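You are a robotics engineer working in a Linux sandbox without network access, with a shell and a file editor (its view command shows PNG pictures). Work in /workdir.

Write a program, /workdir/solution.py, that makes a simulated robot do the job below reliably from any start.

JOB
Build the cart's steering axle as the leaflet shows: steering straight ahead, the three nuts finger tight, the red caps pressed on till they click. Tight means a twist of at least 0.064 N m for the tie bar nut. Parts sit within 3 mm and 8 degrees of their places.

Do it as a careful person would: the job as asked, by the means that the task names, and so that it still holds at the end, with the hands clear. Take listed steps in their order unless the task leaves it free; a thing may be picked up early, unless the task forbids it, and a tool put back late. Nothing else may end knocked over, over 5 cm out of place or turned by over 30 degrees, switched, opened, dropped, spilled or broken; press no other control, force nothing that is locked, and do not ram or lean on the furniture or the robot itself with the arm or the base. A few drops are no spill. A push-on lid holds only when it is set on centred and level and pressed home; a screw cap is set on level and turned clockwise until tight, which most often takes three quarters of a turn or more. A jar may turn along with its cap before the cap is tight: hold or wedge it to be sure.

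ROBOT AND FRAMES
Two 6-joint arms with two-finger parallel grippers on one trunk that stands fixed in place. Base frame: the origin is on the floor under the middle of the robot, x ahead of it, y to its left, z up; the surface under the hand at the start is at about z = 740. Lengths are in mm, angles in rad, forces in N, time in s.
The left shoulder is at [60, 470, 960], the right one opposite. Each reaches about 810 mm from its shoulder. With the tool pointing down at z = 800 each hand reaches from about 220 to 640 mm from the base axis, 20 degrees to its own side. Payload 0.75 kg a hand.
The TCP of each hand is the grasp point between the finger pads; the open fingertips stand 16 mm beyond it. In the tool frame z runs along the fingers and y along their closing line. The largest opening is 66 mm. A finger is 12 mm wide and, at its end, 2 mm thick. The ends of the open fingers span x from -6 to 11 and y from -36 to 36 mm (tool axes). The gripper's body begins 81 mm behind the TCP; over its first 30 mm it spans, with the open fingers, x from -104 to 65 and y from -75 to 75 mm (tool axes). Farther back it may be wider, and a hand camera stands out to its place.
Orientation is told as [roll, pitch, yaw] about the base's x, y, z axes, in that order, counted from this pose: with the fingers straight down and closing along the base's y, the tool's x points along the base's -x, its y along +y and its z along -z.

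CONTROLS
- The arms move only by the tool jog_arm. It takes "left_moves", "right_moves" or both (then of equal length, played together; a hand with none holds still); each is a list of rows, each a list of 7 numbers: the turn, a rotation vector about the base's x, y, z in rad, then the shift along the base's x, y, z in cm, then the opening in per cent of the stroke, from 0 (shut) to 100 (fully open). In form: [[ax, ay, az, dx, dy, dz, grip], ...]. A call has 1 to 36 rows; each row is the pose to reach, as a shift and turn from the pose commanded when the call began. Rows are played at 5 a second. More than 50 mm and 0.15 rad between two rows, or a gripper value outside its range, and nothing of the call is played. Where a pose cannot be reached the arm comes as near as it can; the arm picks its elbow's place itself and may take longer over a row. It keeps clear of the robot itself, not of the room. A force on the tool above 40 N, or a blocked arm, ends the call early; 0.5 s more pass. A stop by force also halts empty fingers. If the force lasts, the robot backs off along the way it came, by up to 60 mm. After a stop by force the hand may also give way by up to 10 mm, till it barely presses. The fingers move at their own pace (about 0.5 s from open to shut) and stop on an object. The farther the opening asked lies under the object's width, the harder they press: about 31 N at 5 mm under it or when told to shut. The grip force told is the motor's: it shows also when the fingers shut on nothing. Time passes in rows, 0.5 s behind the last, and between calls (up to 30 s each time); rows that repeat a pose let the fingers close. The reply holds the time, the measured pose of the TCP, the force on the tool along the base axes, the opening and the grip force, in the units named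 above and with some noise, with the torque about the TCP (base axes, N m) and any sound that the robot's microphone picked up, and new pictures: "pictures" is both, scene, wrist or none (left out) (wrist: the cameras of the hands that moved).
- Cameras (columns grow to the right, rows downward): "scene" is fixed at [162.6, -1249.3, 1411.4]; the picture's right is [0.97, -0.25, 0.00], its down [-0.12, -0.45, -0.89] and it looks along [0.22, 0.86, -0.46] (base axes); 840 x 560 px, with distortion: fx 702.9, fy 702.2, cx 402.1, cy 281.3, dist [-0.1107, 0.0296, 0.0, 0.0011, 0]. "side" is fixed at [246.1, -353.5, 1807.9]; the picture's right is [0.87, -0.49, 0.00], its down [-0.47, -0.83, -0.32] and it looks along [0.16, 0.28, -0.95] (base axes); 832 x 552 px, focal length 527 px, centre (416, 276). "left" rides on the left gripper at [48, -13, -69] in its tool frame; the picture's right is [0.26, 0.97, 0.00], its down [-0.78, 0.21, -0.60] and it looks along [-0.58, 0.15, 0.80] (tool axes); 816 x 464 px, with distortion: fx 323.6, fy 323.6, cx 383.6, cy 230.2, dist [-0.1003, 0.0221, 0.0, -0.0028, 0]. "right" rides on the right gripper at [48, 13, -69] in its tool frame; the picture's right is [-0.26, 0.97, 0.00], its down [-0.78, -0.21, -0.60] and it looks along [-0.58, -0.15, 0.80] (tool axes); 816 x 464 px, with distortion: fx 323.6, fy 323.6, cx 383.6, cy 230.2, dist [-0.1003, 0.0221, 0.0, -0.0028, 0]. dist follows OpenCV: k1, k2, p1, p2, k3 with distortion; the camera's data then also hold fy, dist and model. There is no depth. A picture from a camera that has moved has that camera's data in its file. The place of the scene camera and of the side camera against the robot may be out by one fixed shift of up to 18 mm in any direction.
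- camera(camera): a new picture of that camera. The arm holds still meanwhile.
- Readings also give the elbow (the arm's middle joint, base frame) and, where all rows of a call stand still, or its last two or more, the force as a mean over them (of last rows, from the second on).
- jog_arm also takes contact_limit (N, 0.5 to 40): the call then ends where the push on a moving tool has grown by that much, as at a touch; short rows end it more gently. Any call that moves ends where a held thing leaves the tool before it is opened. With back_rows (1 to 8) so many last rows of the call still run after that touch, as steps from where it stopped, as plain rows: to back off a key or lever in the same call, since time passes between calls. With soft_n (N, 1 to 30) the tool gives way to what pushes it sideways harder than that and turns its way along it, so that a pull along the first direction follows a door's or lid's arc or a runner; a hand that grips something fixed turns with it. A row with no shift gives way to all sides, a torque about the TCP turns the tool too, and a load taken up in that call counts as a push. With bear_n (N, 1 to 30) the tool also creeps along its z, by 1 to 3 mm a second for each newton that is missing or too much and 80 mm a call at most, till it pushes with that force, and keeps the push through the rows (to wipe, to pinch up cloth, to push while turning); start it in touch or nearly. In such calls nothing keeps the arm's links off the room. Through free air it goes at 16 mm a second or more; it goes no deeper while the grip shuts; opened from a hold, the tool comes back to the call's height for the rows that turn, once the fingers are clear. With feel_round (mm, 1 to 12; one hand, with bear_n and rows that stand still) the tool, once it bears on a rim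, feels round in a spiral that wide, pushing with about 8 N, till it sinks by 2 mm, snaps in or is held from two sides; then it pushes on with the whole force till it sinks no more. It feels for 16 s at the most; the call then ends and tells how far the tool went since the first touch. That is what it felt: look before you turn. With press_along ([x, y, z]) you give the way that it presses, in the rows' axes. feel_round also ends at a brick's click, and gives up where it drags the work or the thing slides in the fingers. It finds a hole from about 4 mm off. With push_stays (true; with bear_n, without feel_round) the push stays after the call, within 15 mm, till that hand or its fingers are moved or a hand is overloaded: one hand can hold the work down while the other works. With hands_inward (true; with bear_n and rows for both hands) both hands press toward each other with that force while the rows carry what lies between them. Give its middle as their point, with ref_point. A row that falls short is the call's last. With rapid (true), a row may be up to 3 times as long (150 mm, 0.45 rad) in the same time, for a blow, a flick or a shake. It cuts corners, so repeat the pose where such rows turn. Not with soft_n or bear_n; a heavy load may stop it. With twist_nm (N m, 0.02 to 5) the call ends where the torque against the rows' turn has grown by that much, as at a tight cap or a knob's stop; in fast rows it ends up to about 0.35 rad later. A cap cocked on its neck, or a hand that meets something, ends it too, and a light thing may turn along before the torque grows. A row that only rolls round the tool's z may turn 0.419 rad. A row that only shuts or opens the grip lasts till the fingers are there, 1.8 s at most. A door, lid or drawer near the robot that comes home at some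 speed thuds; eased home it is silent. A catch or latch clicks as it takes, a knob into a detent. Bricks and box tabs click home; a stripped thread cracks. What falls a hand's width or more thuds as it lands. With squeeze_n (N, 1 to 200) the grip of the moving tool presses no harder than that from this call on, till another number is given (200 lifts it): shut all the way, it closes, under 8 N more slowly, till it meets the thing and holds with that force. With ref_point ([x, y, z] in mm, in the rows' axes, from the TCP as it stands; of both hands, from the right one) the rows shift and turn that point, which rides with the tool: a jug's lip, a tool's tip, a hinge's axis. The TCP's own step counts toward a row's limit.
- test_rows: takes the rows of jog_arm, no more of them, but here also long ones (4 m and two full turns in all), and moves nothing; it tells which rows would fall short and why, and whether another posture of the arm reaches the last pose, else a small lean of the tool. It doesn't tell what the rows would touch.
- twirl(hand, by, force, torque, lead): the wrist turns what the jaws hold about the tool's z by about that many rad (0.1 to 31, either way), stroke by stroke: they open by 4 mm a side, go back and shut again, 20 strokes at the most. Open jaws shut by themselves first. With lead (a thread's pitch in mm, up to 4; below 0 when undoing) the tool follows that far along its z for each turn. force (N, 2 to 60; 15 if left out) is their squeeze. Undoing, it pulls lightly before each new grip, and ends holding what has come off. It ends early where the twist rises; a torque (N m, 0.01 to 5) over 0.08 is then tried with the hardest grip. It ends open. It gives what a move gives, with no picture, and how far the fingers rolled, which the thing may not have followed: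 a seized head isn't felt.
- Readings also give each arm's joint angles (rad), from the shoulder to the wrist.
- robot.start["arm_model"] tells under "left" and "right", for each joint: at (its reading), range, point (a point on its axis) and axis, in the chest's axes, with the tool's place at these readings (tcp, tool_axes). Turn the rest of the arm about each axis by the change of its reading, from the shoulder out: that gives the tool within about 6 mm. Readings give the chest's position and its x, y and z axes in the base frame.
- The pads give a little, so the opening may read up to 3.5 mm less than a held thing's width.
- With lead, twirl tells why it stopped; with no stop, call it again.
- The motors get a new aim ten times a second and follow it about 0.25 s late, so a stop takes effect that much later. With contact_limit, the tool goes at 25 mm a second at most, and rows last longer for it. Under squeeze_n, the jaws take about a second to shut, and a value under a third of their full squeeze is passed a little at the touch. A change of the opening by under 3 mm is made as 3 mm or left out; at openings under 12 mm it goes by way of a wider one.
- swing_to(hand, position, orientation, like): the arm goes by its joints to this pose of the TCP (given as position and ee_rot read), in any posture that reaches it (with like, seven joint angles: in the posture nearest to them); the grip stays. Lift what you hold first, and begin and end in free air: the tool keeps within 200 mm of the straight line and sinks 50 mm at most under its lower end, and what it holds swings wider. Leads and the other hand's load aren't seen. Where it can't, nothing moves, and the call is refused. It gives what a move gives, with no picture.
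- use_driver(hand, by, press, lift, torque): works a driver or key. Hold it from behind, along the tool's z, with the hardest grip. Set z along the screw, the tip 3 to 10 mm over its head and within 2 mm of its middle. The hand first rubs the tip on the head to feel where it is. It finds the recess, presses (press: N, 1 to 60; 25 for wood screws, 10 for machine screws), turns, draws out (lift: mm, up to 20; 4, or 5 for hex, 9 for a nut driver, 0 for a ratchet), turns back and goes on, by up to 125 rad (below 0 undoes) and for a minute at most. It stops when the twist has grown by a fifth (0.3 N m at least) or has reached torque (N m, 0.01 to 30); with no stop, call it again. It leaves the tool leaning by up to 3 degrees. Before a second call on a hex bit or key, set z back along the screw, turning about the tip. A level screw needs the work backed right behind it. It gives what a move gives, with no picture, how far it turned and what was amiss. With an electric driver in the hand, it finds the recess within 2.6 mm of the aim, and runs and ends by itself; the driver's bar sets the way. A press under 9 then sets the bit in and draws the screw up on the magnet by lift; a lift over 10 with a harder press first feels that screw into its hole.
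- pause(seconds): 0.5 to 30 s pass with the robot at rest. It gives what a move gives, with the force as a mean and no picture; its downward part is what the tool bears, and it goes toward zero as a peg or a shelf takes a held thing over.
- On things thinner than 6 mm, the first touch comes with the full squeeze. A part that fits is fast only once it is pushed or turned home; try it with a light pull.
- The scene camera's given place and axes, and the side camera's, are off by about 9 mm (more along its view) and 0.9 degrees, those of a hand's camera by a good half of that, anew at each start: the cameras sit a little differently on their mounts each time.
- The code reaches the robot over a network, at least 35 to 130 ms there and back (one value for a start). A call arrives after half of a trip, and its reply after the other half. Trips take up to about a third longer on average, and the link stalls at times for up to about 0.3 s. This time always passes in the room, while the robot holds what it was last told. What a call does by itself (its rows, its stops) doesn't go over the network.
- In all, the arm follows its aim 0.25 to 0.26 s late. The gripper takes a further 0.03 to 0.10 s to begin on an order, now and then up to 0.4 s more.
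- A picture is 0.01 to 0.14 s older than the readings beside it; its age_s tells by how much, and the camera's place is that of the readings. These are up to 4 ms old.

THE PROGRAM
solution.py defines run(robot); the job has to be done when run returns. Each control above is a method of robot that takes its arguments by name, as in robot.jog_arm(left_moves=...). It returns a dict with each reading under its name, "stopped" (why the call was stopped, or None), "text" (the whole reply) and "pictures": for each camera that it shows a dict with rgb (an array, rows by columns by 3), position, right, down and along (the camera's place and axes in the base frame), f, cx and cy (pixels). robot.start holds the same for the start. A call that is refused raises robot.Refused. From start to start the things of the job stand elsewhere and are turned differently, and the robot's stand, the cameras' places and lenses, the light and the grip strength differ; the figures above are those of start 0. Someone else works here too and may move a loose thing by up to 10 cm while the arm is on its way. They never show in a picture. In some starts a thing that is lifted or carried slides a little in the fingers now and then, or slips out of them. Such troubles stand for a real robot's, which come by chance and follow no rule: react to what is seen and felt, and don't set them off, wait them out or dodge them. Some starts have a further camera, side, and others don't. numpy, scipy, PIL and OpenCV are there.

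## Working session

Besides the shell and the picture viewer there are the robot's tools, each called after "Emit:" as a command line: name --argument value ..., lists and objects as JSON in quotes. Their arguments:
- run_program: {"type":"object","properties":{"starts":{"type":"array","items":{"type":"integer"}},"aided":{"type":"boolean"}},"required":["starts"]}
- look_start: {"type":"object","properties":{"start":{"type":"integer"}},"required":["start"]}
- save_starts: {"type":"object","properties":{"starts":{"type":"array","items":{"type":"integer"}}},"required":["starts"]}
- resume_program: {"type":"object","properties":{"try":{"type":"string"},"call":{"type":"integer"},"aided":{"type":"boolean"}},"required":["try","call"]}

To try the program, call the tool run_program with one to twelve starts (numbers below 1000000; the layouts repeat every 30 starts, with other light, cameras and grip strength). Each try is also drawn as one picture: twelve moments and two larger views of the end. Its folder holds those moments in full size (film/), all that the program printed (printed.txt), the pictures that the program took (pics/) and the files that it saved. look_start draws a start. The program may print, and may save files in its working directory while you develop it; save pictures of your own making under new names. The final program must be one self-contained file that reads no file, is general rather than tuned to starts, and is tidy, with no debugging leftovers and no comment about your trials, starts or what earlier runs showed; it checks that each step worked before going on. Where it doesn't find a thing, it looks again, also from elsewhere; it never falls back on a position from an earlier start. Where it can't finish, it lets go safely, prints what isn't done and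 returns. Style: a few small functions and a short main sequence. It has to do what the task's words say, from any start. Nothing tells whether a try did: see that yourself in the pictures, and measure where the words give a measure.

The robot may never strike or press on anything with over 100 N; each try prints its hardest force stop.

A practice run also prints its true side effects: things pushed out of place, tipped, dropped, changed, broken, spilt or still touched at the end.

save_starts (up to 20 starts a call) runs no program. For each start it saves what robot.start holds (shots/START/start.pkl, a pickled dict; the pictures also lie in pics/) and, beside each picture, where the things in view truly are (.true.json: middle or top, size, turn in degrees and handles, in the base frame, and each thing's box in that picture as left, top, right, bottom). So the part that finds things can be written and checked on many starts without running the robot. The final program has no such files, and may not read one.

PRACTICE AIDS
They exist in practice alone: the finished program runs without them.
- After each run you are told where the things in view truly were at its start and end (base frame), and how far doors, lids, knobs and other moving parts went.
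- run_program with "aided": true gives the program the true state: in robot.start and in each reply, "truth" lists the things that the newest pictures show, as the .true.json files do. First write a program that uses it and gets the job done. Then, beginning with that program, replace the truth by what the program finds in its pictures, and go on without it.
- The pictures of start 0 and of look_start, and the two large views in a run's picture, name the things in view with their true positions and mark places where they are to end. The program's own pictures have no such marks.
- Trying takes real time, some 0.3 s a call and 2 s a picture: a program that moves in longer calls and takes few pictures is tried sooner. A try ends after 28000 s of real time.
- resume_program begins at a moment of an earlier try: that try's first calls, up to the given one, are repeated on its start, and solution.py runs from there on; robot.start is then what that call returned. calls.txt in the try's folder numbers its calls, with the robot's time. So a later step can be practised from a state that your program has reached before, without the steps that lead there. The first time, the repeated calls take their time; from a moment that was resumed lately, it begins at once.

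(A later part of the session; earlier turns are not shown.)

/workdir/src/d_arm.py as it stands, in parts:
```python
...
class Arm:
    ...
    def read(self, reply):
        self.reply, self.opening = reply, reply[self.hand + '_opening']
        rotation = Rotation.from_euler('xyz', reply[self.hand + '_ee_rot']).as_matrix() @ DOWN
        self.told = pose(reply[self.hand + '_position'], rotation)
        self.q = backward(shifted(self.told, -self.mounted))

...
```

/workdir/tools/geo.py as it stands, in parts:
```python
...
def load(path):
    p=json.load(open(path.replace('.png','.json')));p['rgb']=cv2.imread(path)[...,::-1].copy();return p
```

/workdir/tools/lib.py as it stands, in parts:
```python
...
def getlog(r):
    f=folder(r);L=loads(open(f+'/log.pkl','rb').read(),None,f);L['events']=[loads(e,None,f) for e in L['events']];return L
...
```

View /workdir/v/a.png

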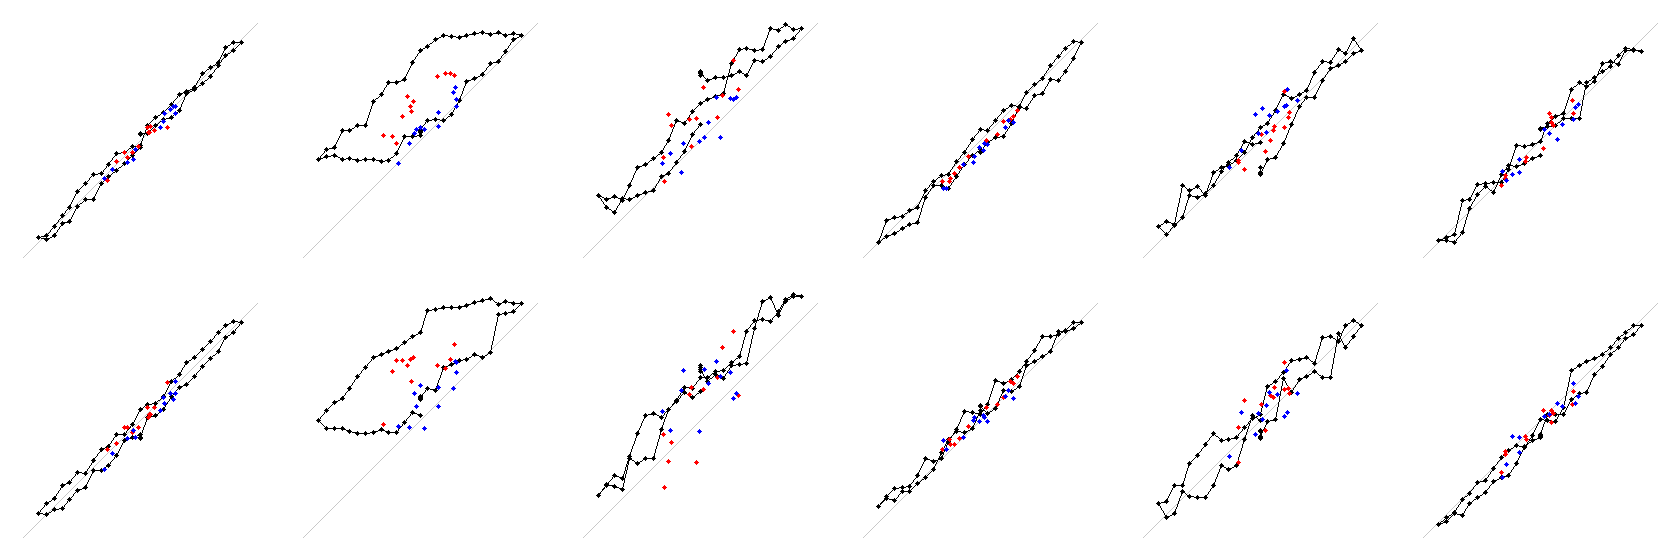

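```bash
cd /workdir && python3 - <<'E'
exec(open('/workdir/tools/lib.py').read())
o=pickle.load(open('runs/013_start0/steps.pkl','rb'));np.set_printoptions(precision=1)
L=getlog('013')['calls'][-len(o):]
for i in list(range(0,6))+list(range(20,44)):
    e=o[i];print(int(e[1][0]),*[x for a in(0,1) for x in((e[2][a]-e[1]).round().astype(int),((np.array(e[4][a])-o[0][4][a])*1e3).round().astype(int)[[0,1,3,4,5,6]])])
print(L[25][3]['text'][:900])
for a in range(2):
    D=np.array([e[2][a]-e[1] for e in o if e[0]=='dither']);print(np.corrcoef(D.T))
E
```

```text
0 [  2   3  26  -5 -11   4] [0 0 0 0 0 0] [-7  8 21  5 -5 -6] [0 0 0 0 0 0]
0 [  2   4  26  -5 -11   4] [0 0 0 0 0 0] [-7  9 19  5 -4 -6] [0 0 0 0 0 0]
0 [  2   4  25  -5 -10   4] [0 0 0 0 0 0] [-7  9 19  5 -4 -6] [0 0 0 0 0 0]
0 [  2   3  26  -5 -13   4] [0 0 0 0 0 0] [-7  8 21  5 -7 -6] [ 0  0 -2  0  0  0]
0 [  2   3  26  -5 -12   4] [ 0  0 -2  0  0  0] [-7  8 20  5 -7 -6] [ 0  0 -2  0  0  0]
0 [  3   4  26  -5 -13   4] [ 0  0 -2  0  0  0] [-7  9 20  5 -6 -6] [ 0  0 -2  0  0  0]
33 [ 3  7 11  2  0  2] [33 37 17 41 45 30] [ 3 12 13  1  3  1] [-42  36  28 -30  40 -40]
30 [ 0 12 12  2  5 -1] [27 37 17 37 45 26] [ 4 14 12  3  0  1] [-41  36  21 -30  37 -37]
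27 [ 1 14 16  2  3  3] [24 37 17 34 42 26] [ 3 20 11  5  5  1] [-37  36  21 -26  35 -35]
24 [ 2 17 11  0  6  5] [22 37 10 28 42 24] [ 3 22 15  8  8  1] [-35  36  21 -26  35 -31]
21 [-1 20 13  0  5  2] [17 37 10 25 37 19] [ 3 24 17  6  1  3] [-30  34  18 -23  28 -30]
18 [ 1 22 17  0  1  2] [15 37  8 21 31 17] [ 4 26 16  5  6  4] [-28  34  14 -19  28 -28]
15 [ 2 24 20 -2  3  7] [14 37  8 18 30 17] [ 3 28 10  3  8  6] [-25  34   4 -16  30 -26]
12 [ 2 28 17  1  4  7] [10 37  3 18 28 14] [ 3 31 10  3 11  7] [-21  34   2 -10  28 -24]
9 [ 2 31  9  2  8  1] [ 8 35 -7 16 28  7] [ 0 34 10  5  9 -4] [-16  34  -2  -9  23 -11]
6 [ 3 33 11  2  5  3] [ 7 35 -9 11 23  5] [ 0 37 13  9  9 -6] [-14  33  -2  -9  21  -7]
3 [ 3 33 13  1  3  3] [  3  33 -11   9  19   3] [ 3 39 13  3 10 -3] [-13  33  -2  -2  17  -7]
0 [-2 34 14  4  5 -1] [ -6  32 -13   9  18  -5] [ 4 34 16  2  2  0] [-11  26  -5   2   7  -5]
-3 [ 0 33 14  3  4  1] [ -6  26 -16   4  14  -5] [ 1 35 15  6  4 -3] [-6 22 -9  2  5  0]
-6 [ 1 29 12  1  1  4] [ -7  19 -18  -1   5  -5] [ 0 36 19  9  3 -5] [ 0 20 -9  2  2  3]
-9 [ 4 31 17  1  1  7] [ -9  19 -19  -3   5  -7] [ 3 37 16  5  2 -1] [  0  17 -10   7  -4   3]
-12 [ 2 34 12 -1  2  1] [-13  18 -25  -8   2 -18] [ 2 38 16  4  4  0] [  3  17 -14  14  -4   5]
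-15 [ 2 33 10  1  4 -1] [-16  14 -30  -8   0 -19] [ 4 40 11  0  7  1] [  5  15 -24  19  -4   7]
-18 [ 5 33 11  2  6  2] [-16  11 -33 -12   0 -21] [ 2 42  3  2 13  0] [ 10  13 -33  19  -2  12]
-21 [ 4 27 11  2 -1  4] [-20   2 -35 -15  -9 -21] [ 0 41  6  6 11 -2] [ 14  10 -33  19  -7  17]
-24 [ 4 29 13 -2  6  7] [-23   0 -35 -21  -7 -23] [ 4 41  7  3 11  0] [ 14   5 -33  25 -10  17]
-27 [ 1 31  9  0  8  4] [-28   0 -44 -22  -7 -26] [ 3 39 12  1 10 -1] [ 17   1 -33  30 -14  23]
-30 [ 1 34  7  1 12  7] [-32   0 -47 -24  -7 -28] [ 5 38  3  4  5 -1] [ 19  -2 -45  32 -23  24]
-33 [ 0 30 11  3  1 -3] [-35  -7 -49 -26 -19 -40] [ 3 40  8  7  8 -2] [ 24  -2 -45  32 -21  30]
-36 [-1 32 13  5  5 -1] [-41  -7 -49 -26 -19 -44] [ 4 40 11  7  5 -2] [ 26  -6 -47  35 -24  30]
time_s: 143.1
left_position: [496.4, 113.1, 843.1]
left_ee_rot: [-0.035, -0.012, -0.679]
left_force: [-0.7, 0.2, -1.4]
left_torque: [0.02, 0.05, -0.04]
left_opening: 66.0
left_gripper_force: 0.0
left_joint angles: [0.674, 0.874, 0.0, 0.911, 0.035, 1.344, -0.014]
left_elbow: [270.1, 303.0, 1107.1]
right_position: [406.8, -190.6, 859.7]
right_ee_rot: [0.056, 0.118, 0.581]
right_force: [0.4, 1.0, -1.1]
right_torque: [-0.02, 0.09, 0.02]
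right_opening: 66.0
right_gripper_force: 0.0
right_joint angles: [0.649, 0.515, 0.0, 1.518, 0.066, 1.223, 0.045]
right_elbow: [218.9, -349.0, 1192.0]
left joints allow a turn about the tool's z of: [2.967, -2.967]
right joints allow a turn about the tool's z of: [2.967, -2.967]
chest position: [-0.1, -0.1, 960.0]
chest axes: [[1.0, 0.0, 0.0], [0.0, 1.0, 0.0], [0.0, 0.0, 1.0]]
[[ 1.   0.3 -0.2 -0.1  0.3  0.7]
 [ 0.3  1.  -0.6 -0.3  0.3  0.5]
 [-0.2 -0.6  1.  -0.2 -0.7 -0.5]
 [-0.1 -0.3 -0.2  1.   0.3  0.1]
 [ 0.3  0.3 -0.7  0.3  1.   0.4]
 [ 0.7  0.5 -0.5  0.1  0.4  1. ]]
[[ 1.  -0.   0.1 -0.2 -0.3  0.8]
 [-0.   1.  -0.8  0.3  0.6 -0.3]
 [ 0.1 -0.8  1.   0.1 -0.8  0.2]
 [-0.2  0.3  0.1  1.   0.1 -0.5]
 [-0.3  0.6 -0.8  0.1  1.  -0.3]
 [ 0.8 -0.3  0.2 -0.5 -0.3  1. ]]
```

```bash
cd /workdir && wc -l src/*.py tools/*.py && ls runs
```

```text
   168 src/a_geometry.py
   159 src/b_models.py
   134 src/c_view.py
   169 src/d_arm.py
    49 src/e_calibration.py
   296 src/f_finding.py
    88 src/g_moving.py
   101 src/h_planning.py
   185 src/i_actions.py
    16 tools/build.py
    15 tools/ev.py
    57 tools/exp1.py
    51 tools/fingerfit.py
    47 tools/fitkin.py
    21 tools/geo.py
    66 tools/hooks.py
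    63 tools/jigfit.py
    20 tools/kin.py
   103 tools/lib.py
    38 tools/mock.py
    17 tools/o2.py
    31 tools/ortho.py
     9 tools/redo.py
    67 tools/sfm.py
     7 tools/x1.py
    21 tools/x2.py
     7 tools/x_survey.py
  2005 total
003_start0
004_start0
005_start0
005_start13
005_start22
006_start0
007_start13
007_start22
007_start34
007_start47
008_start0
008_start15
008_start23
008_start24
008_start4
008_start7
009_start0
010_start0
011_start0
012_start0
013_start0
```

```bash
cd /workdir && cat src/a_geometry.py src/b_models.py src/c_view.py
```

```text
"""Builds the cart's steering axle as its leaflet shows, with two arms and their hand cameras.

All places are in the jig's frame: the origin lies on the board under the middle kingpin, x points
away from the robot, y to its left and z up. Lengths are in mm and angles in rad.
"""
import functools
import itertools

import cv2
import numpy as np
from scipy import ndimage
from scipy.spatial import ConvexHull
from scipy.spatial.transform import Rotation

X, Y, Z = np.eye(3)
DOWN = np.diag([-1.0, 1.0, -1.0])
norm = np.linalg.norm


# ---------------------------------------------------------------- poses and solids

def unit(v):
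    return v / np.maximum(norm(v, axis=-1, keepdims=True), 1e-12)


def turn(vector):
    vector = np.asarray(vector, float)
    return cv2.Rodrigues(vector)[0] if vector.ndim == 1 else Rotation.from_rotvec(vector).as_matrix()


def turn_of(rotation):
    return Rotation.from_matrix(rotation[:3, :3]).as_rotvec()


def pose(place=(0, 0, 0), rotation=np.eye(3)):
    T = np.zeros(np.broadcast_shapes(np.shape(place)[:-1], rotation.shape[:-2]) + (4, 4))
    T[..., :3, :3], T[..., :3, 3], T[..., 3, 3] = rotation, place, 1
    return T


def nudge(six):
    """The pose made of a shift and a rotation vector."""
    return pose(six[:3], turn(six[3:]))


def inverse(T):
    return pose(-T[:3, :3].T @ T[:3, 3], T[:3, :3].T)


def carry(T, points):
    return np.asarray(points, float) @ np.swapaxes(T[..., :3, :3], -1, -2) + (T[:3, 3] if T.ndim == 2 else T[..., None, :3, 3])


def shifted(T, by):
    return pose(T[..., :3, 3] + by, T[..., :3, :3])


def wrap(angle):
    return (angle + np.pi) % (2 * np.pi) - np.pi


def yaw_of(T):
    return np.arctan2(T[1, 0] - T[0, 1], T[0, 0] + T[1, 1])


def angle_between(a, b):
    return np.arccos(np.clip(unit(a) @ unit(b), -1, 1))


def righting(axis):
    """The smallest rotation that takes this axis to the vertical."""
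    return turn(unit(np.cross(axis, Z) + 1e-9 * X) * angle_between(axis, Z))


class Solid:
    """A convex solid of one colour, with sample points along its edges."""

    def __init__(self, colour, corners, step=2.5):
        hull = ConvexHull(corners)
        self.colour, self.corners = colour, hull.points[hull.vertices]
        self.planes = np.unique(hull.equations.round(5), axis=0)
        self.middle = (self.corners.min(0) + self.corners.max(0)) / 2
        self.radius = norm(self.corners - self.middle, axis=1).max()
        rows = []
        for face, corner in itertools.product(range(len(hull.simplices)), range(3)):
            other = hull.neighbors[face, corner]
            first, second = hull.equations[face, :3], hull.equations[other, :3]
            if other > face and first @ second < 0.9999:
                a, b = hull.points[np.delete(hull.simplices[face], corner)]
                count = max(1, round(norm(b - a) / step))
                rows += [[a + (b - a) * (i + 0.5) / count, unit(b - a), first, second] for i in range(count)]
        self.samples = np.array(rows).transpose(1, 0, 2)

    def surface(self, cell):
        """Patches of the faces, about a cell wide: their middles, and their normals times their areas."""
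        hull, random = ConvexHull(self.corners), np.random.default_rng(0)
        a, b, c = hull.points[hull.simplices].transpose(1, 0, 2)
        areas = norm(np.cross(b - a, c - a), axis=1) / 2
        faces = random.choice(len(areas), 20000, p=areas / areas.sum())
        points = (hull.points[hull.simplices[faces]] * random.dirichlet(np.ones(3), len(faces))[..., None]).sum(1)
        normals = hull.equations[faces, :3]
        keys = np.c_[np.floor((points - self.middle) / cell), (1.3 * normals).round()]
        groups = np.unique(keys, axis=0, return_inverse=True)[1].ravel()
        sums = np.array([np.bincount(groups, column) for column in np.c_[points, normals, np.ones(len(faces))].T]).T
        sums = sums[sums[:, 6] > 0.15 * np.median(sums[:, 6])]
        return sums[:, :3] / sums[:, 6:], sums[:, 3:6] * areas.sum() / len(faces)

    def outline(self, eye):
        """Points and tangents of the silhouette as seen from the eye."""
        points, tangents, first, second = self.samples
        a, b = ((eye - points) * first).sum(1), ((eye - points) * second).sum(1)
        edge = a * b < 0
        sign = np.sign((np.cross(points - eye, tangents) * (first + second)).sum(1))
        return points[edge], (tangents * sign[:, None])[edge]

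    def depth(self, eye, rays):
        """How far each ray goes till it meets the solid."""
        far = np.full(len(rays), np.inf)
        to = self.middle - eye
        along = rays @ to
        near = np.flatnonzero((to @ to - along ** 2 < self.radius ** 2) & (along > -self.radius))
        if len(near):
            slope = rays[near] @ self.planes[:, :3].T + 1e-12
            t = -(self.planes[:, :3] @ eye + self.planes[:, 3]) / slope
            enter, leave = np.where(slope < 0, t, 0).max(1), np.where(slope > 0, t, np.inf).min(1)
            far[near] = np.where(enter < leave, enter, np.inf)
        return far


def thinned(points, cell):
    return points[np.unique((points / cell).round(), axis=0, return_index=True)[1]]


def circle(x, y, radius, sides=32):
    angles = np.arange(sides) * 2 * np.pi / sides
    return np.c_[x + radius * np.cos(angles), y + radius * np.sin(angles)]


def rounded(x0, x1, y0, y1, radius):
    return np.vstack([circle(x, y, radius, 16) for x in (x0 + radius, x1 - radius) for y in (y0 + radius, y1 - radius)])


def plate(colour, z0, z1, *outlines, step=2.5):
    points = np.vstack(outlines)
    return Solid(colour, np.vstack([np.c_[points, np.full(len(points), z)] for z in (z0, z1)]), step)


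def box(colour, x0, x1, y0, y1, z0, z1, step=2.5):
    return plate(colour, z0, z1, list(itertools.product((x0, x1), (y0, y1))), step=step)


def lathe(colour, profile, x=0, y=0, place=np.eye(4), sides=32):
    """A turned solid from its (radius, height) profile."""
    rings = [np.c_[circle(x, y, radius, sides), np.full(sides, z)] for radius, z in profile]
    return Solid(colour, carry(place, np.vstack(rings)), 1.5)


def cast(eye, rays, scene):
    """For each ray the distance to the first solid of the scene, and that solid's colour."""
    far, colour = np.full(len(rays), np.inf), np.full(len(rays), '', 'U8')
    for solids, T in scene:
        own_eye, own_rays = (eye - T[:3, 3]) @ T[:3, :3], rays @ T[:3, :3]
        for solid in solids:
            depth = solid.depth(own_eye, own_rays)
            colour[depth < far] = solid.colour
            far = np.minimum(far, depth)
    return far, colour

# ---------------------------------------------------------------- what things look like

WOODS = {'board', 'table', 'block'}
WOOD_COLOURS = {'board': np.array([200.0, 168.0, 108.0]), 'table': np.array([165.0, 122.0, 72.0])}

# For finding edges: signals of the linear channels that fall at a thing's outline, and the backgrounds where they do.
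SIGNALS = {
    'black': (lambda r, g, b: -25 * r ** 0.55, WOODS | {'stand'}),
    'board': (lambda r, g, b: 35 * g ** 0.62, {'table'}),
    'block': (lambda r, g, b: -18 * g ** 0.62, {'board'}),
    'white': (lambda r, g, b: 45 * (b + 0.02) / (r + 0.04), WOODS | {'mirror', 'rim', 'stand'}),
    'red': (lambda r, g, b: 30 * (0.8 * r - 1.3 * g), WOODS | {'black', 'mirror', 'white', 'hand'}),
    'orange': (lambda r, g, b: 30 * (0.8 * r - 1.2 * g), WOODS | {'black', 'mirror', 'hand'}),
    'blue': (lambda r, g, b: 30 * (b - 0.7 * r), WOODS | {'black', 'brass', 'mirror', 'hand'}),
    'brass': (lambda r, g, b: -60 * (b + 0.01) / (g + 0.02), WOODS | {'black', 'blue', 'white', 'hand'}),
}

# For finding things: margins that are over 0 on a colour, and over 1 where it is plain.
TESTS = {
    'black': lambda r, g, b: np.minimum((62 - r) / 15, (1.6 * r + 20 - b) / 6),
    'white': lambda r, g, b: np.minimum((b - 0.655 * r) / (0.05 * r + 1), np.minimum(r - 62, 1.15 * r - b) / 12),
    'rim': lambda r, g, b: TESTS['white'](r, g, b),
    'red': lambda r, g, b: np.minimum((0.68 * r - 14 - g) / 6, (0.18 * r + 1 - g + b) / (0.04 * r + 1)),
    'orange': lambda r, g, b: np.minimum((0.6 * r - 6 - g) / 8, (g - b - 0.2 * r) / (0.04 * r + 1)),
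    'blue': lambda r, g, b: np.minimum(b - 1.1 * r - 12, b - g - 10) / 6,
    'brass': lambda r, g, b: np.minimum((0.5 * g - 2 - b) / (0.05 * g + 1), (g - 0.56 * r) / 4),
    'wood': lambda r, g, b: np.minimum((0.655 * r - b) / (0.05 * r + 1), (r - 45) / 15),
}

LOOKALIKES = {'white': ['rim'], 'rim': ['white'], 'brass': ['rim', 'white', 'black', 'block', 'stand'], 'orange': ['block', 'stand']}

TABLE_TOP, BEAM_TOP, PIN_TOP = -12.0, 24.5, 74.5
BOARD_X, BOARD_Y = (-134.4, 184.0), (-419.0, 419.0)
PINS, LEVER, PLATE, STUD_TOP, HUB_TOP = (-140.0, 0.0, 140.0), 78.0, 4.0, 31.0, 32.0
PEGS, BAR_REST = [(-43.4, y, 9.0) for y in (-232, -284, -336)], (152.6, 0.0, 14.0)


def both(function):
    return [solid for side in (-1, 1) for solid in function(side)]


def beam():
    section = rounded(-12.5, 12.5, 0, BEAM_TOP, 2)
    tube = Solid('black', [(x, y, z) for x, z in section for y in (-165, 165)])
    tabs = [plate('black', 0, 2.3, rounded(-45, 45, y - 14, y + 14, 4)) for y in (-85, 85)]
    pins = [lathe('mirror', [(6, BEAM_TOP), (6, PIN_TOP - 1.5), (4.6, PIN_TOP - 0.3)], 0, y) for y in PINS]
    return [tube] + tabs + pins + [lathe('white', [(4.8, PIN_TOP - 0.3), (4.8, PIN_TOP)], 0, y) for y in PINS]


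def blocks(side):
    return [box('block', -23, 23, side * 165.5, side * 175.5, 0, 17.4),
            *both(lambda end: [box('block', end * 13, end * 23, side * 110.5, side * 165.5, 0, 17.4)]),
            box('stand', 132, 173, side * 94, side * 106, 0, 14), box('stand', 44, 65, side * 315, side * 326, 0, 11)]


def finger(side):
    """A finger in the tool's frame at no opening: its tip exactly, the rest generously."""
    def frustum(colour, *faces):
        return Solid(colour, [(x, side * y, z) for xs, ys, z in faces for x in xs for y in ys], 1.0)
    bulge = [(x, side * y, z) for x, z in circle(8, -42, 19, 12) for y in (5, 30)]
    return [frustum('black', ((-1.6, 8.4), (0, 1.7), 15.8), ((-15, 15.2), (3.6, 19), -22)),
            frustum('hand', ((-14, 16), (3, 19), -17), ((-28, 22), (7, 40), -81)), Solid('hand', bulge, 10)]


JIG = [box('table', -190, 480, -750, 750, -40, TABLE_TOP, 200), box('board', *BOARD_X, *BOARD_Y, TABLE_TOP, 0, 10),
       *beam(), *both(blocks), lathe('block', [(12.7, 0), (12.7, 21)], -95, -125),
       *[lathe('stand', [(6.5, 0), (6.5, 9)], x, y) for x, y, _ in PEGS]]
FINGERS = {side: finger(side) for side in (-1, 1)}
FINGER_SKIN = np.vstack([thinned(solid.samples[0], cell) for solid, cell in zip(FINGERS[1], (4, 10, 12))])
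BODY_SKIN = np.mgrid[-104:65:7j, -75:75:7j, -81:-150:2j].reshape(3, -1).T


class Kind:
    """A kind of part. Its frame lies as it is fitted, with the origin at the lower mouth of its bore.

    A grip is the point between the pads, the closing direction, the width and a cost.
    A round part looks the same after one of its so many turns, and an even one also upside down.
    """

    def __init__(self, name, colour, solids, grips, turns=1, even=False, rests=(0,), marks=None):
        self.name, self.colour, self.solids, self.turns, self.even = name, colour, solids, turns, even
        self.grips = grips
        self.rests = [[tilt] for tilt in rests]
        self.slants = [0.4, 0.8, 1.2, 1.9, 2.3, 2.7] if turns > 1 else [0.1, 0.2, 0.35, 0.55]
        corners = np.vstack([solid.corners for solid in solids])
        self.middle, self.height = (corners.min(0) + corners.max(0)) / 2, corners[:, 2].max()
        self.radius = norm(corners - self.middle, axis=1).max()
        self.skin = thinned(np.vstack([solid.samples[0] for solid in solids]), 3.5 if self.radius < 100 else 6)
        self.marks = marks or [self.open_surface(solid) for solid in solids if solid.colour in TESTS]

    def open_surface(self, solid):
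        """The patches of one of its solids that no other hides."""
        points, areas = solid.surface(np.clip(self.radius / 4.5, 2, 0.6 * solid.radius))
        hidden = [(points @ other.planes[:, :3].T + other.planes[:, 3] < 0.02).all(1) for other in self.solids if other is not solid]
        keep = ~np.any(hidden + [np.zeros(len(points), bool)], 0)
        return solid.colour, (points - 0.9 * unit(areas))[keep], areas[keep] * (3 if solid.colour == 'brass' else 1)


def faced_ring(radius, height):
    """A ring of which only the faces have a colour of their own."""
    return [lathe('rim', [(radius - 0.05, 0.1), (radius - 0.05, height - 0.1)]),
            *[lathe('white', [(radius, z), (radius, z + 0.1)]) for z in (0, height - 0.1)]]


def hub_and_stud():
    return [lathe('black', [(10.8, 0), (10.8, HUB_TOP)]),
            lathe('brass', [(4, PLATE), (4, STUD_TOP - 1), (3, STUD_TOP)], LEVER)]


def across(width, *heights):
    return [(Z * height, Y, width, 0.3 * rank) for rank, height in enumerate(heights)]


def hub_grips(weight):
    """Grips on a hub, the better the more they close along the line to where its weight lies."""
    return [(Z * height, (*closing, 0), 21.6, cost + abs(closing @ (weight[1], -weight[0])) / 10)
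            for closing in circle(0, 0, 1, 24) for height, cost in ((17, 0), (25, 0.7))]


def knuckle(name, side):
    outward = pose(Z * 16.5, turn(-X * side * np.pi / 2))
    solids = [plate('black', 0, PLATE, circle(0, 0, 11), circle(LEVER, 0, 11)), *hub_and_stud(),
              lathe('black', [(9.5, 5), (9.5, 16)], place=outward), lathe('white', [(6, 16), (6, 66)], place=outward)]
    return Kind(name, 'black', solids, hub_grips((18, 14 * side)))


def yoke():
    waist = [(x, side * y) for x, y in ((-35, 16), (-10, 23), (20, 23)) for side in (-1, 1)]
    solids = [plate('black', 0, PLATE, rounded(-91, -10, -16, 16, 12)), plate('black', 0, PLATE, waist, circle(LEVER, 0, 13))]
    return Kind('yoke', 'black', solids + hub_and_stud(), hub_grips((4, 0)))


def tie_bar():
    solids = [plate('black', 0, PLATE, circle(0, y, 11), rounded(-11, 11, -20, 20, 1)) for y in (-140, 140)]
    bulge = plate('black', 0, PLATE, circle(0, 0, 17), rounded(-11, 11, -32, 32, 1))
    grips = [(Z * 0.5, turn(Y * twist)[:, 0] * side, 34.0, 4 * abs(twist)) for twist in np.arange(-0.42, 0.43, 0.07) for side in (-1, 1)]
    return Kind('tie bar', 'black', solids + [bulge], grips)


def leaflet():
    slope = pose(Z * TABLE_TOP, turn(-Y * 1.08))
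    paper = [(x, y, 0) for x in (4, 30, 70) for y in (-200, 200)] + [(4, y, 0) for y in range(-180, 181, 30)]
    around = [(-7, y, TABLE_TOP) for y in range(-200, 201, 40)] + [(x, y, TABLE_TOP) for x in (0, 8) for y in (-212, 212)]
    marks = [('white', carry(slope, paper), np.tile(slope[:3, 2], (len(paper), 1))), ('wood', np.array(around), np.tile(Z, (len(around), 1)))]
    sheet = carry(slope, box('paper', 0, 290, -206, 206, -3, 0, 100).corners)
    return Kind('leaflet', 'white', [Solid('paper', np.vstack([sheet, sheet * (1, 1, 0) + (20, 0, TABLE_TOP)]), 50)], [], marks=marks)


COLLAR = Kind('thrust collar', 'white', faced_ring(12.3, 8), across(24.6, 5, 7), 24, True, (0, np.pi / 2))
WASHER = Kind('washer', 'white', faced_ring(10.5, 2), across(21, 1), 24, True)
SPACER = Kind('spacer', 'blue', [lathe('blue', [(7.8, 0), (7.8, 10)])], across(15.6, 5.5, 7.5), 24, True, (0, np.pi / 2))
CAP = Kind('red cap', 'red', [lathe('red', [(11, 0), (11, 11.5), (9, 14)])], across(22, 7, 9), 24, rests=(0, np.pi / 2, np.pi))
NUT = Kind('nut', 'brass', [lathe('brass', [(7.4, 0), (7.4, 5.5)], sides=6), lathe('brass', [(6.2, 5), (6.2, 7.5), (5.5, 8)])],
           across(13, 4.5) + [(Z * 4, X, 14.6, 3)], 6, rests=(0, np.pi / 2, np.pi))
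DRAWBAR_PIN = Kind('drawbar pin', 'orange', [lathe('mirror', [(4, 0), (4, 30)]), lathe('orange', [(10, 30), (10, 42), (8.5, 44)])],
                   across(20, 36), 24, rests=(0, 1.37, np.pi))
BEAM = Kind('beam', 'black', JIG[1:], [], marks=[None])
YOKE, TIE_BAR, LEAFLET = yoke(), tie_bar(), leaflet()
RIGHT_KNUCKLE, LEFT_KNUCKLE = knuckle('right knuckle', -1), knuckle('left knuckle', 1)

# ---------------------------------------------------------------- pictures

class View:
    """A hand camera's picture, with the camera's pose and the fingers that stand in it."""

    def __init__(self, picture, q, opening, mount):
        self.rgb, self.q, self.opening, self.mount = picture['rgb'], q, opening, mount
        self.camera, self.tool, self.fingers, self.gain = None, None, [], None
        self.focal = np.array([picture['f'], picture.get('fy', picture['f'])])
        self.centre = np.array([picture['cx'], picture['cy']]) - 0.5
        self.dist = np.array(picture.get('dist', np.zeros(5)), float)
        self.signals, self.smooth = {}, cv2.GaussianBlur(self.rgb, (0, 0), 0.9)

    @property
    def eye(self):
        return self.camera[:3, 3]

    def flat(self, points, camera=None):
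        """Undistorted picture coordinates of points."""
        seen = carry(inverse(self.camera if camera is None else camera), points)
        return seen[..., :2] / np.maximum(seen[..., 2:], 1.0)

    def distort(self, flat):
        k1, k2, p1, p2, k3 = self.dist
        x, y = flat[..., 0], flat[..., 1]
        r = np.minimum(x * x + y * y, 3.5)
        gain = 1 + r * (k1 + r * (k2 + r * k3))
        bent = np.stack([x * gain + 2 * p1 * x * y + p2 * (r + 2 * x * x),
                         y * gain + 2 * p2 * x * y + p1 * (r + 2 * y * y)], -1)
        return bent * self.focal + self.centre

    def pixels(self, points):
        return self.distort(self.flat(points))

    def inside(self, pixels, margin=2):
        return ((pixels >= margin) & (pixels <= np.array(self.rgb.shape[1::-1]) - 1 - margin)).all(-1)

    def aims_near(self, place):
        return angle_between(place - self.eye, self.tool[:3, :3] @ (-0.25, 0, 0.96)) < 0.45

    def rays(self, flat):
        return unit(np.c_[flat, np.ones(len(flat))] @ self.camera[:3, :3].T)

    def signal(self, colour):
        """An image that falls at the outline of things of this colour."""
        if colour not in self.signals:
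            linear = cv2.GaussianBlur((self.rgb * self.balance() / 200) ** 1.6, (0, 0), 0.7)
            self.signals[colour] = SIGNALS[colour][0](*linear.transpose(2, 0, 1)).astype('f4')
        return self.signals[colour]

    def colours(self, pixels):
        """The balanced red, green and blue at a grid of pixels."""
        return (self.sample(self.smooth, pixels) * self.balance()).transpose(2, 0, 1)

    def balance(self):
        """The gains that give the wood its usual colour."""
        if self.gain is None:
            flat = np.mgrid[-1.2:1.3:0.06, -0.7:0.7:0.05].reshape(2, -1).T
            flat = flat[self.inside(self.distort(flat))]
            met = cast(self.eye, self.rays(flat), [(JIG[:2], np.eye(4))] + self.fingers)[1]
            wood = 'board' if (met == 'board').sum() > 60 else 'table'
            u, v = self.distort(flat[met == wood]).astype(int).T
            colours = self.rgb[v, u].astype('f4')
            lit = colours[colours[:, 1] >= np.median(colours[:, 1])] if len(colours) > 30 else [WOOD_COLOURS[wood]]
            self.gain = (WOOD_COLOURS[wood] / np.maximum(np.median(lit, 0), 20)).astype('f4')
        return self.gain

    def edges(self, solids, T, scene, reach):
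        """Looks for a body's silhouette within so many pixels of where it is expected.

        Gives the visible silhouette points in the body's frame, their normals and the edges' places
        in undistorted coordinates, and whether an edge was found.
        """
        eye = carry(inverse(T), self.eye)
        outlines = [solid.outline(eye) for solid in solids]
        own, tangents = (np.vstack([outline[i] for outline in outlines]) for i in (0, 1))
        colours = np.repeat([solid.colour for solid in solids], [len(outline[0]) for outline in outlines])
        points, pixel = carry(T, own), 1 / self.focal[0]
        flat = self.flat(points)
        along = unit(self.flat(carry(T, own + 0.1 * tangents)) - flat)
        normals = np.c_[-along[:, 1], along[:, 0]]
        keep = self.inside(self.distort(flat), 4) & np.isin(colours, list(SIGNALS)) & (norm(flat, axis=1) < 1.8)
        own, points, flat, along, normals, colours = (a[keep] for a in (own, points, flat, along, normals, colours))
        probes = np.vstack([flat + normals * pixel * d for d in (-0.3, 1.0, 3.0)])
        far, met = (a.reshape(3, -1) for a in cast(self.eye, self.rays(probes), scene + self.fingers))
        distance = norm(points - self.eye, axis=1)
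        keep = (far[0] > distance - 4) & (met[0] == colours) & (far[1:] > distance - 12).all(0)
        keep &= np.array([{a, b} <= SIGNALS[c][1] for c, a, b in zip(colours, *met[1:])], bool)
        own, flat, along, normals, colours = (a[keep] for a in (own, flat, along, normals, colours))
        steps = np.arange(-reach - 1.5, reach + 1.6, 0.5)
        offset, found = np.zeros(len(own)), np.zeros(len(own), bool)
        for colour in set(colours):
            rows = np.flatnonzero(colours == colour)
            line = flat[rows, None] + normals[rows, None] * steps[:, None] * pixel
            profile = np.mean([self.sample(self.signal(colour), self.distort(line + along[rows, None] * d * pixel))
                               for d in (-1, 0, 1)], 0)
            offset[rows], found[rows] = steepest_fall(profile, steps, reach)
        return own, normals, flat + normals * offset[:, None] * pixel, found

    @staticmethod
    def sample(image, pixels):
        u, v = pixels.astype('f4').transpose(2, 0, 1)
        return cv2.remap(image, u, v, cv2.INTER_LINEAR, borderMode=cv2.BORDER_REPLICATE)

    def misses(self, edges, T, camera=None):
        """How many pixels the found edges lie from the body's outline at this pose."""
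        own, normals, places, found = edges
        return ((self.flat(carry(T, own), camera) - places) * normals).sum(1)[found] * self.focal[0]


def steepest_fall(profiles, steps, reach):
    """Where each profile falls most steeply, with a liking for the middle, and whether that is an edge."""
    fall, at = profiles[:, :-4] - profiles[:, 4:], steps[2:-2]
    rows = np.arange(len(fall))
    peaks = (fall[:, 1:-1] >= fall[:, :-2]) & (fall[:, 1:-1] > fall[:, 2:])
    best = 1 + (fall[:, 1:-1] * peaks / (1 + (at[1:-1] / reach) ** 2)).argmax(1)
    a, b, c = (fall[rows, best + i] for i in (-1, 0, 1))
    fine = np.clip(0.5 * (a - c) / np.minimum(a - 2 * b + c, -1e-6), -1, 1)
    return at[best] + 0.5 * fine, peaks[rows, best - 1] & (b > 1)


def solve(misses, start, mean, spread, scale, rounds=3):
    """Robust least squares on pixel misses, with a Gaussian prior. Gives the values and their covariance."""
    values, steps = np.array(start, float), np.diag(np.minimum(spread, 1.0) * 0.01)
    base = misses(values)
    slope = np.array([(misses(values + step) - base) / step.sum() for step in steps]).reshape(len(values), -1).T
    for _ in range(rounds):
        miss = base + slope @ (values - start)
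        weight = 1 / (1 + (miss / scale) ** 2) ** 2 / max(scale, 1.0) ** 2 / 2
        covariance = np.linalg.inv(slope.T @ (slope * weight[:, None]) + np.diag(spread ** -2.0))
        values = values - covariance @ (slope.T @ (weight * miss) + (values - mean) / spread ** 2)
    return values, covariance
```

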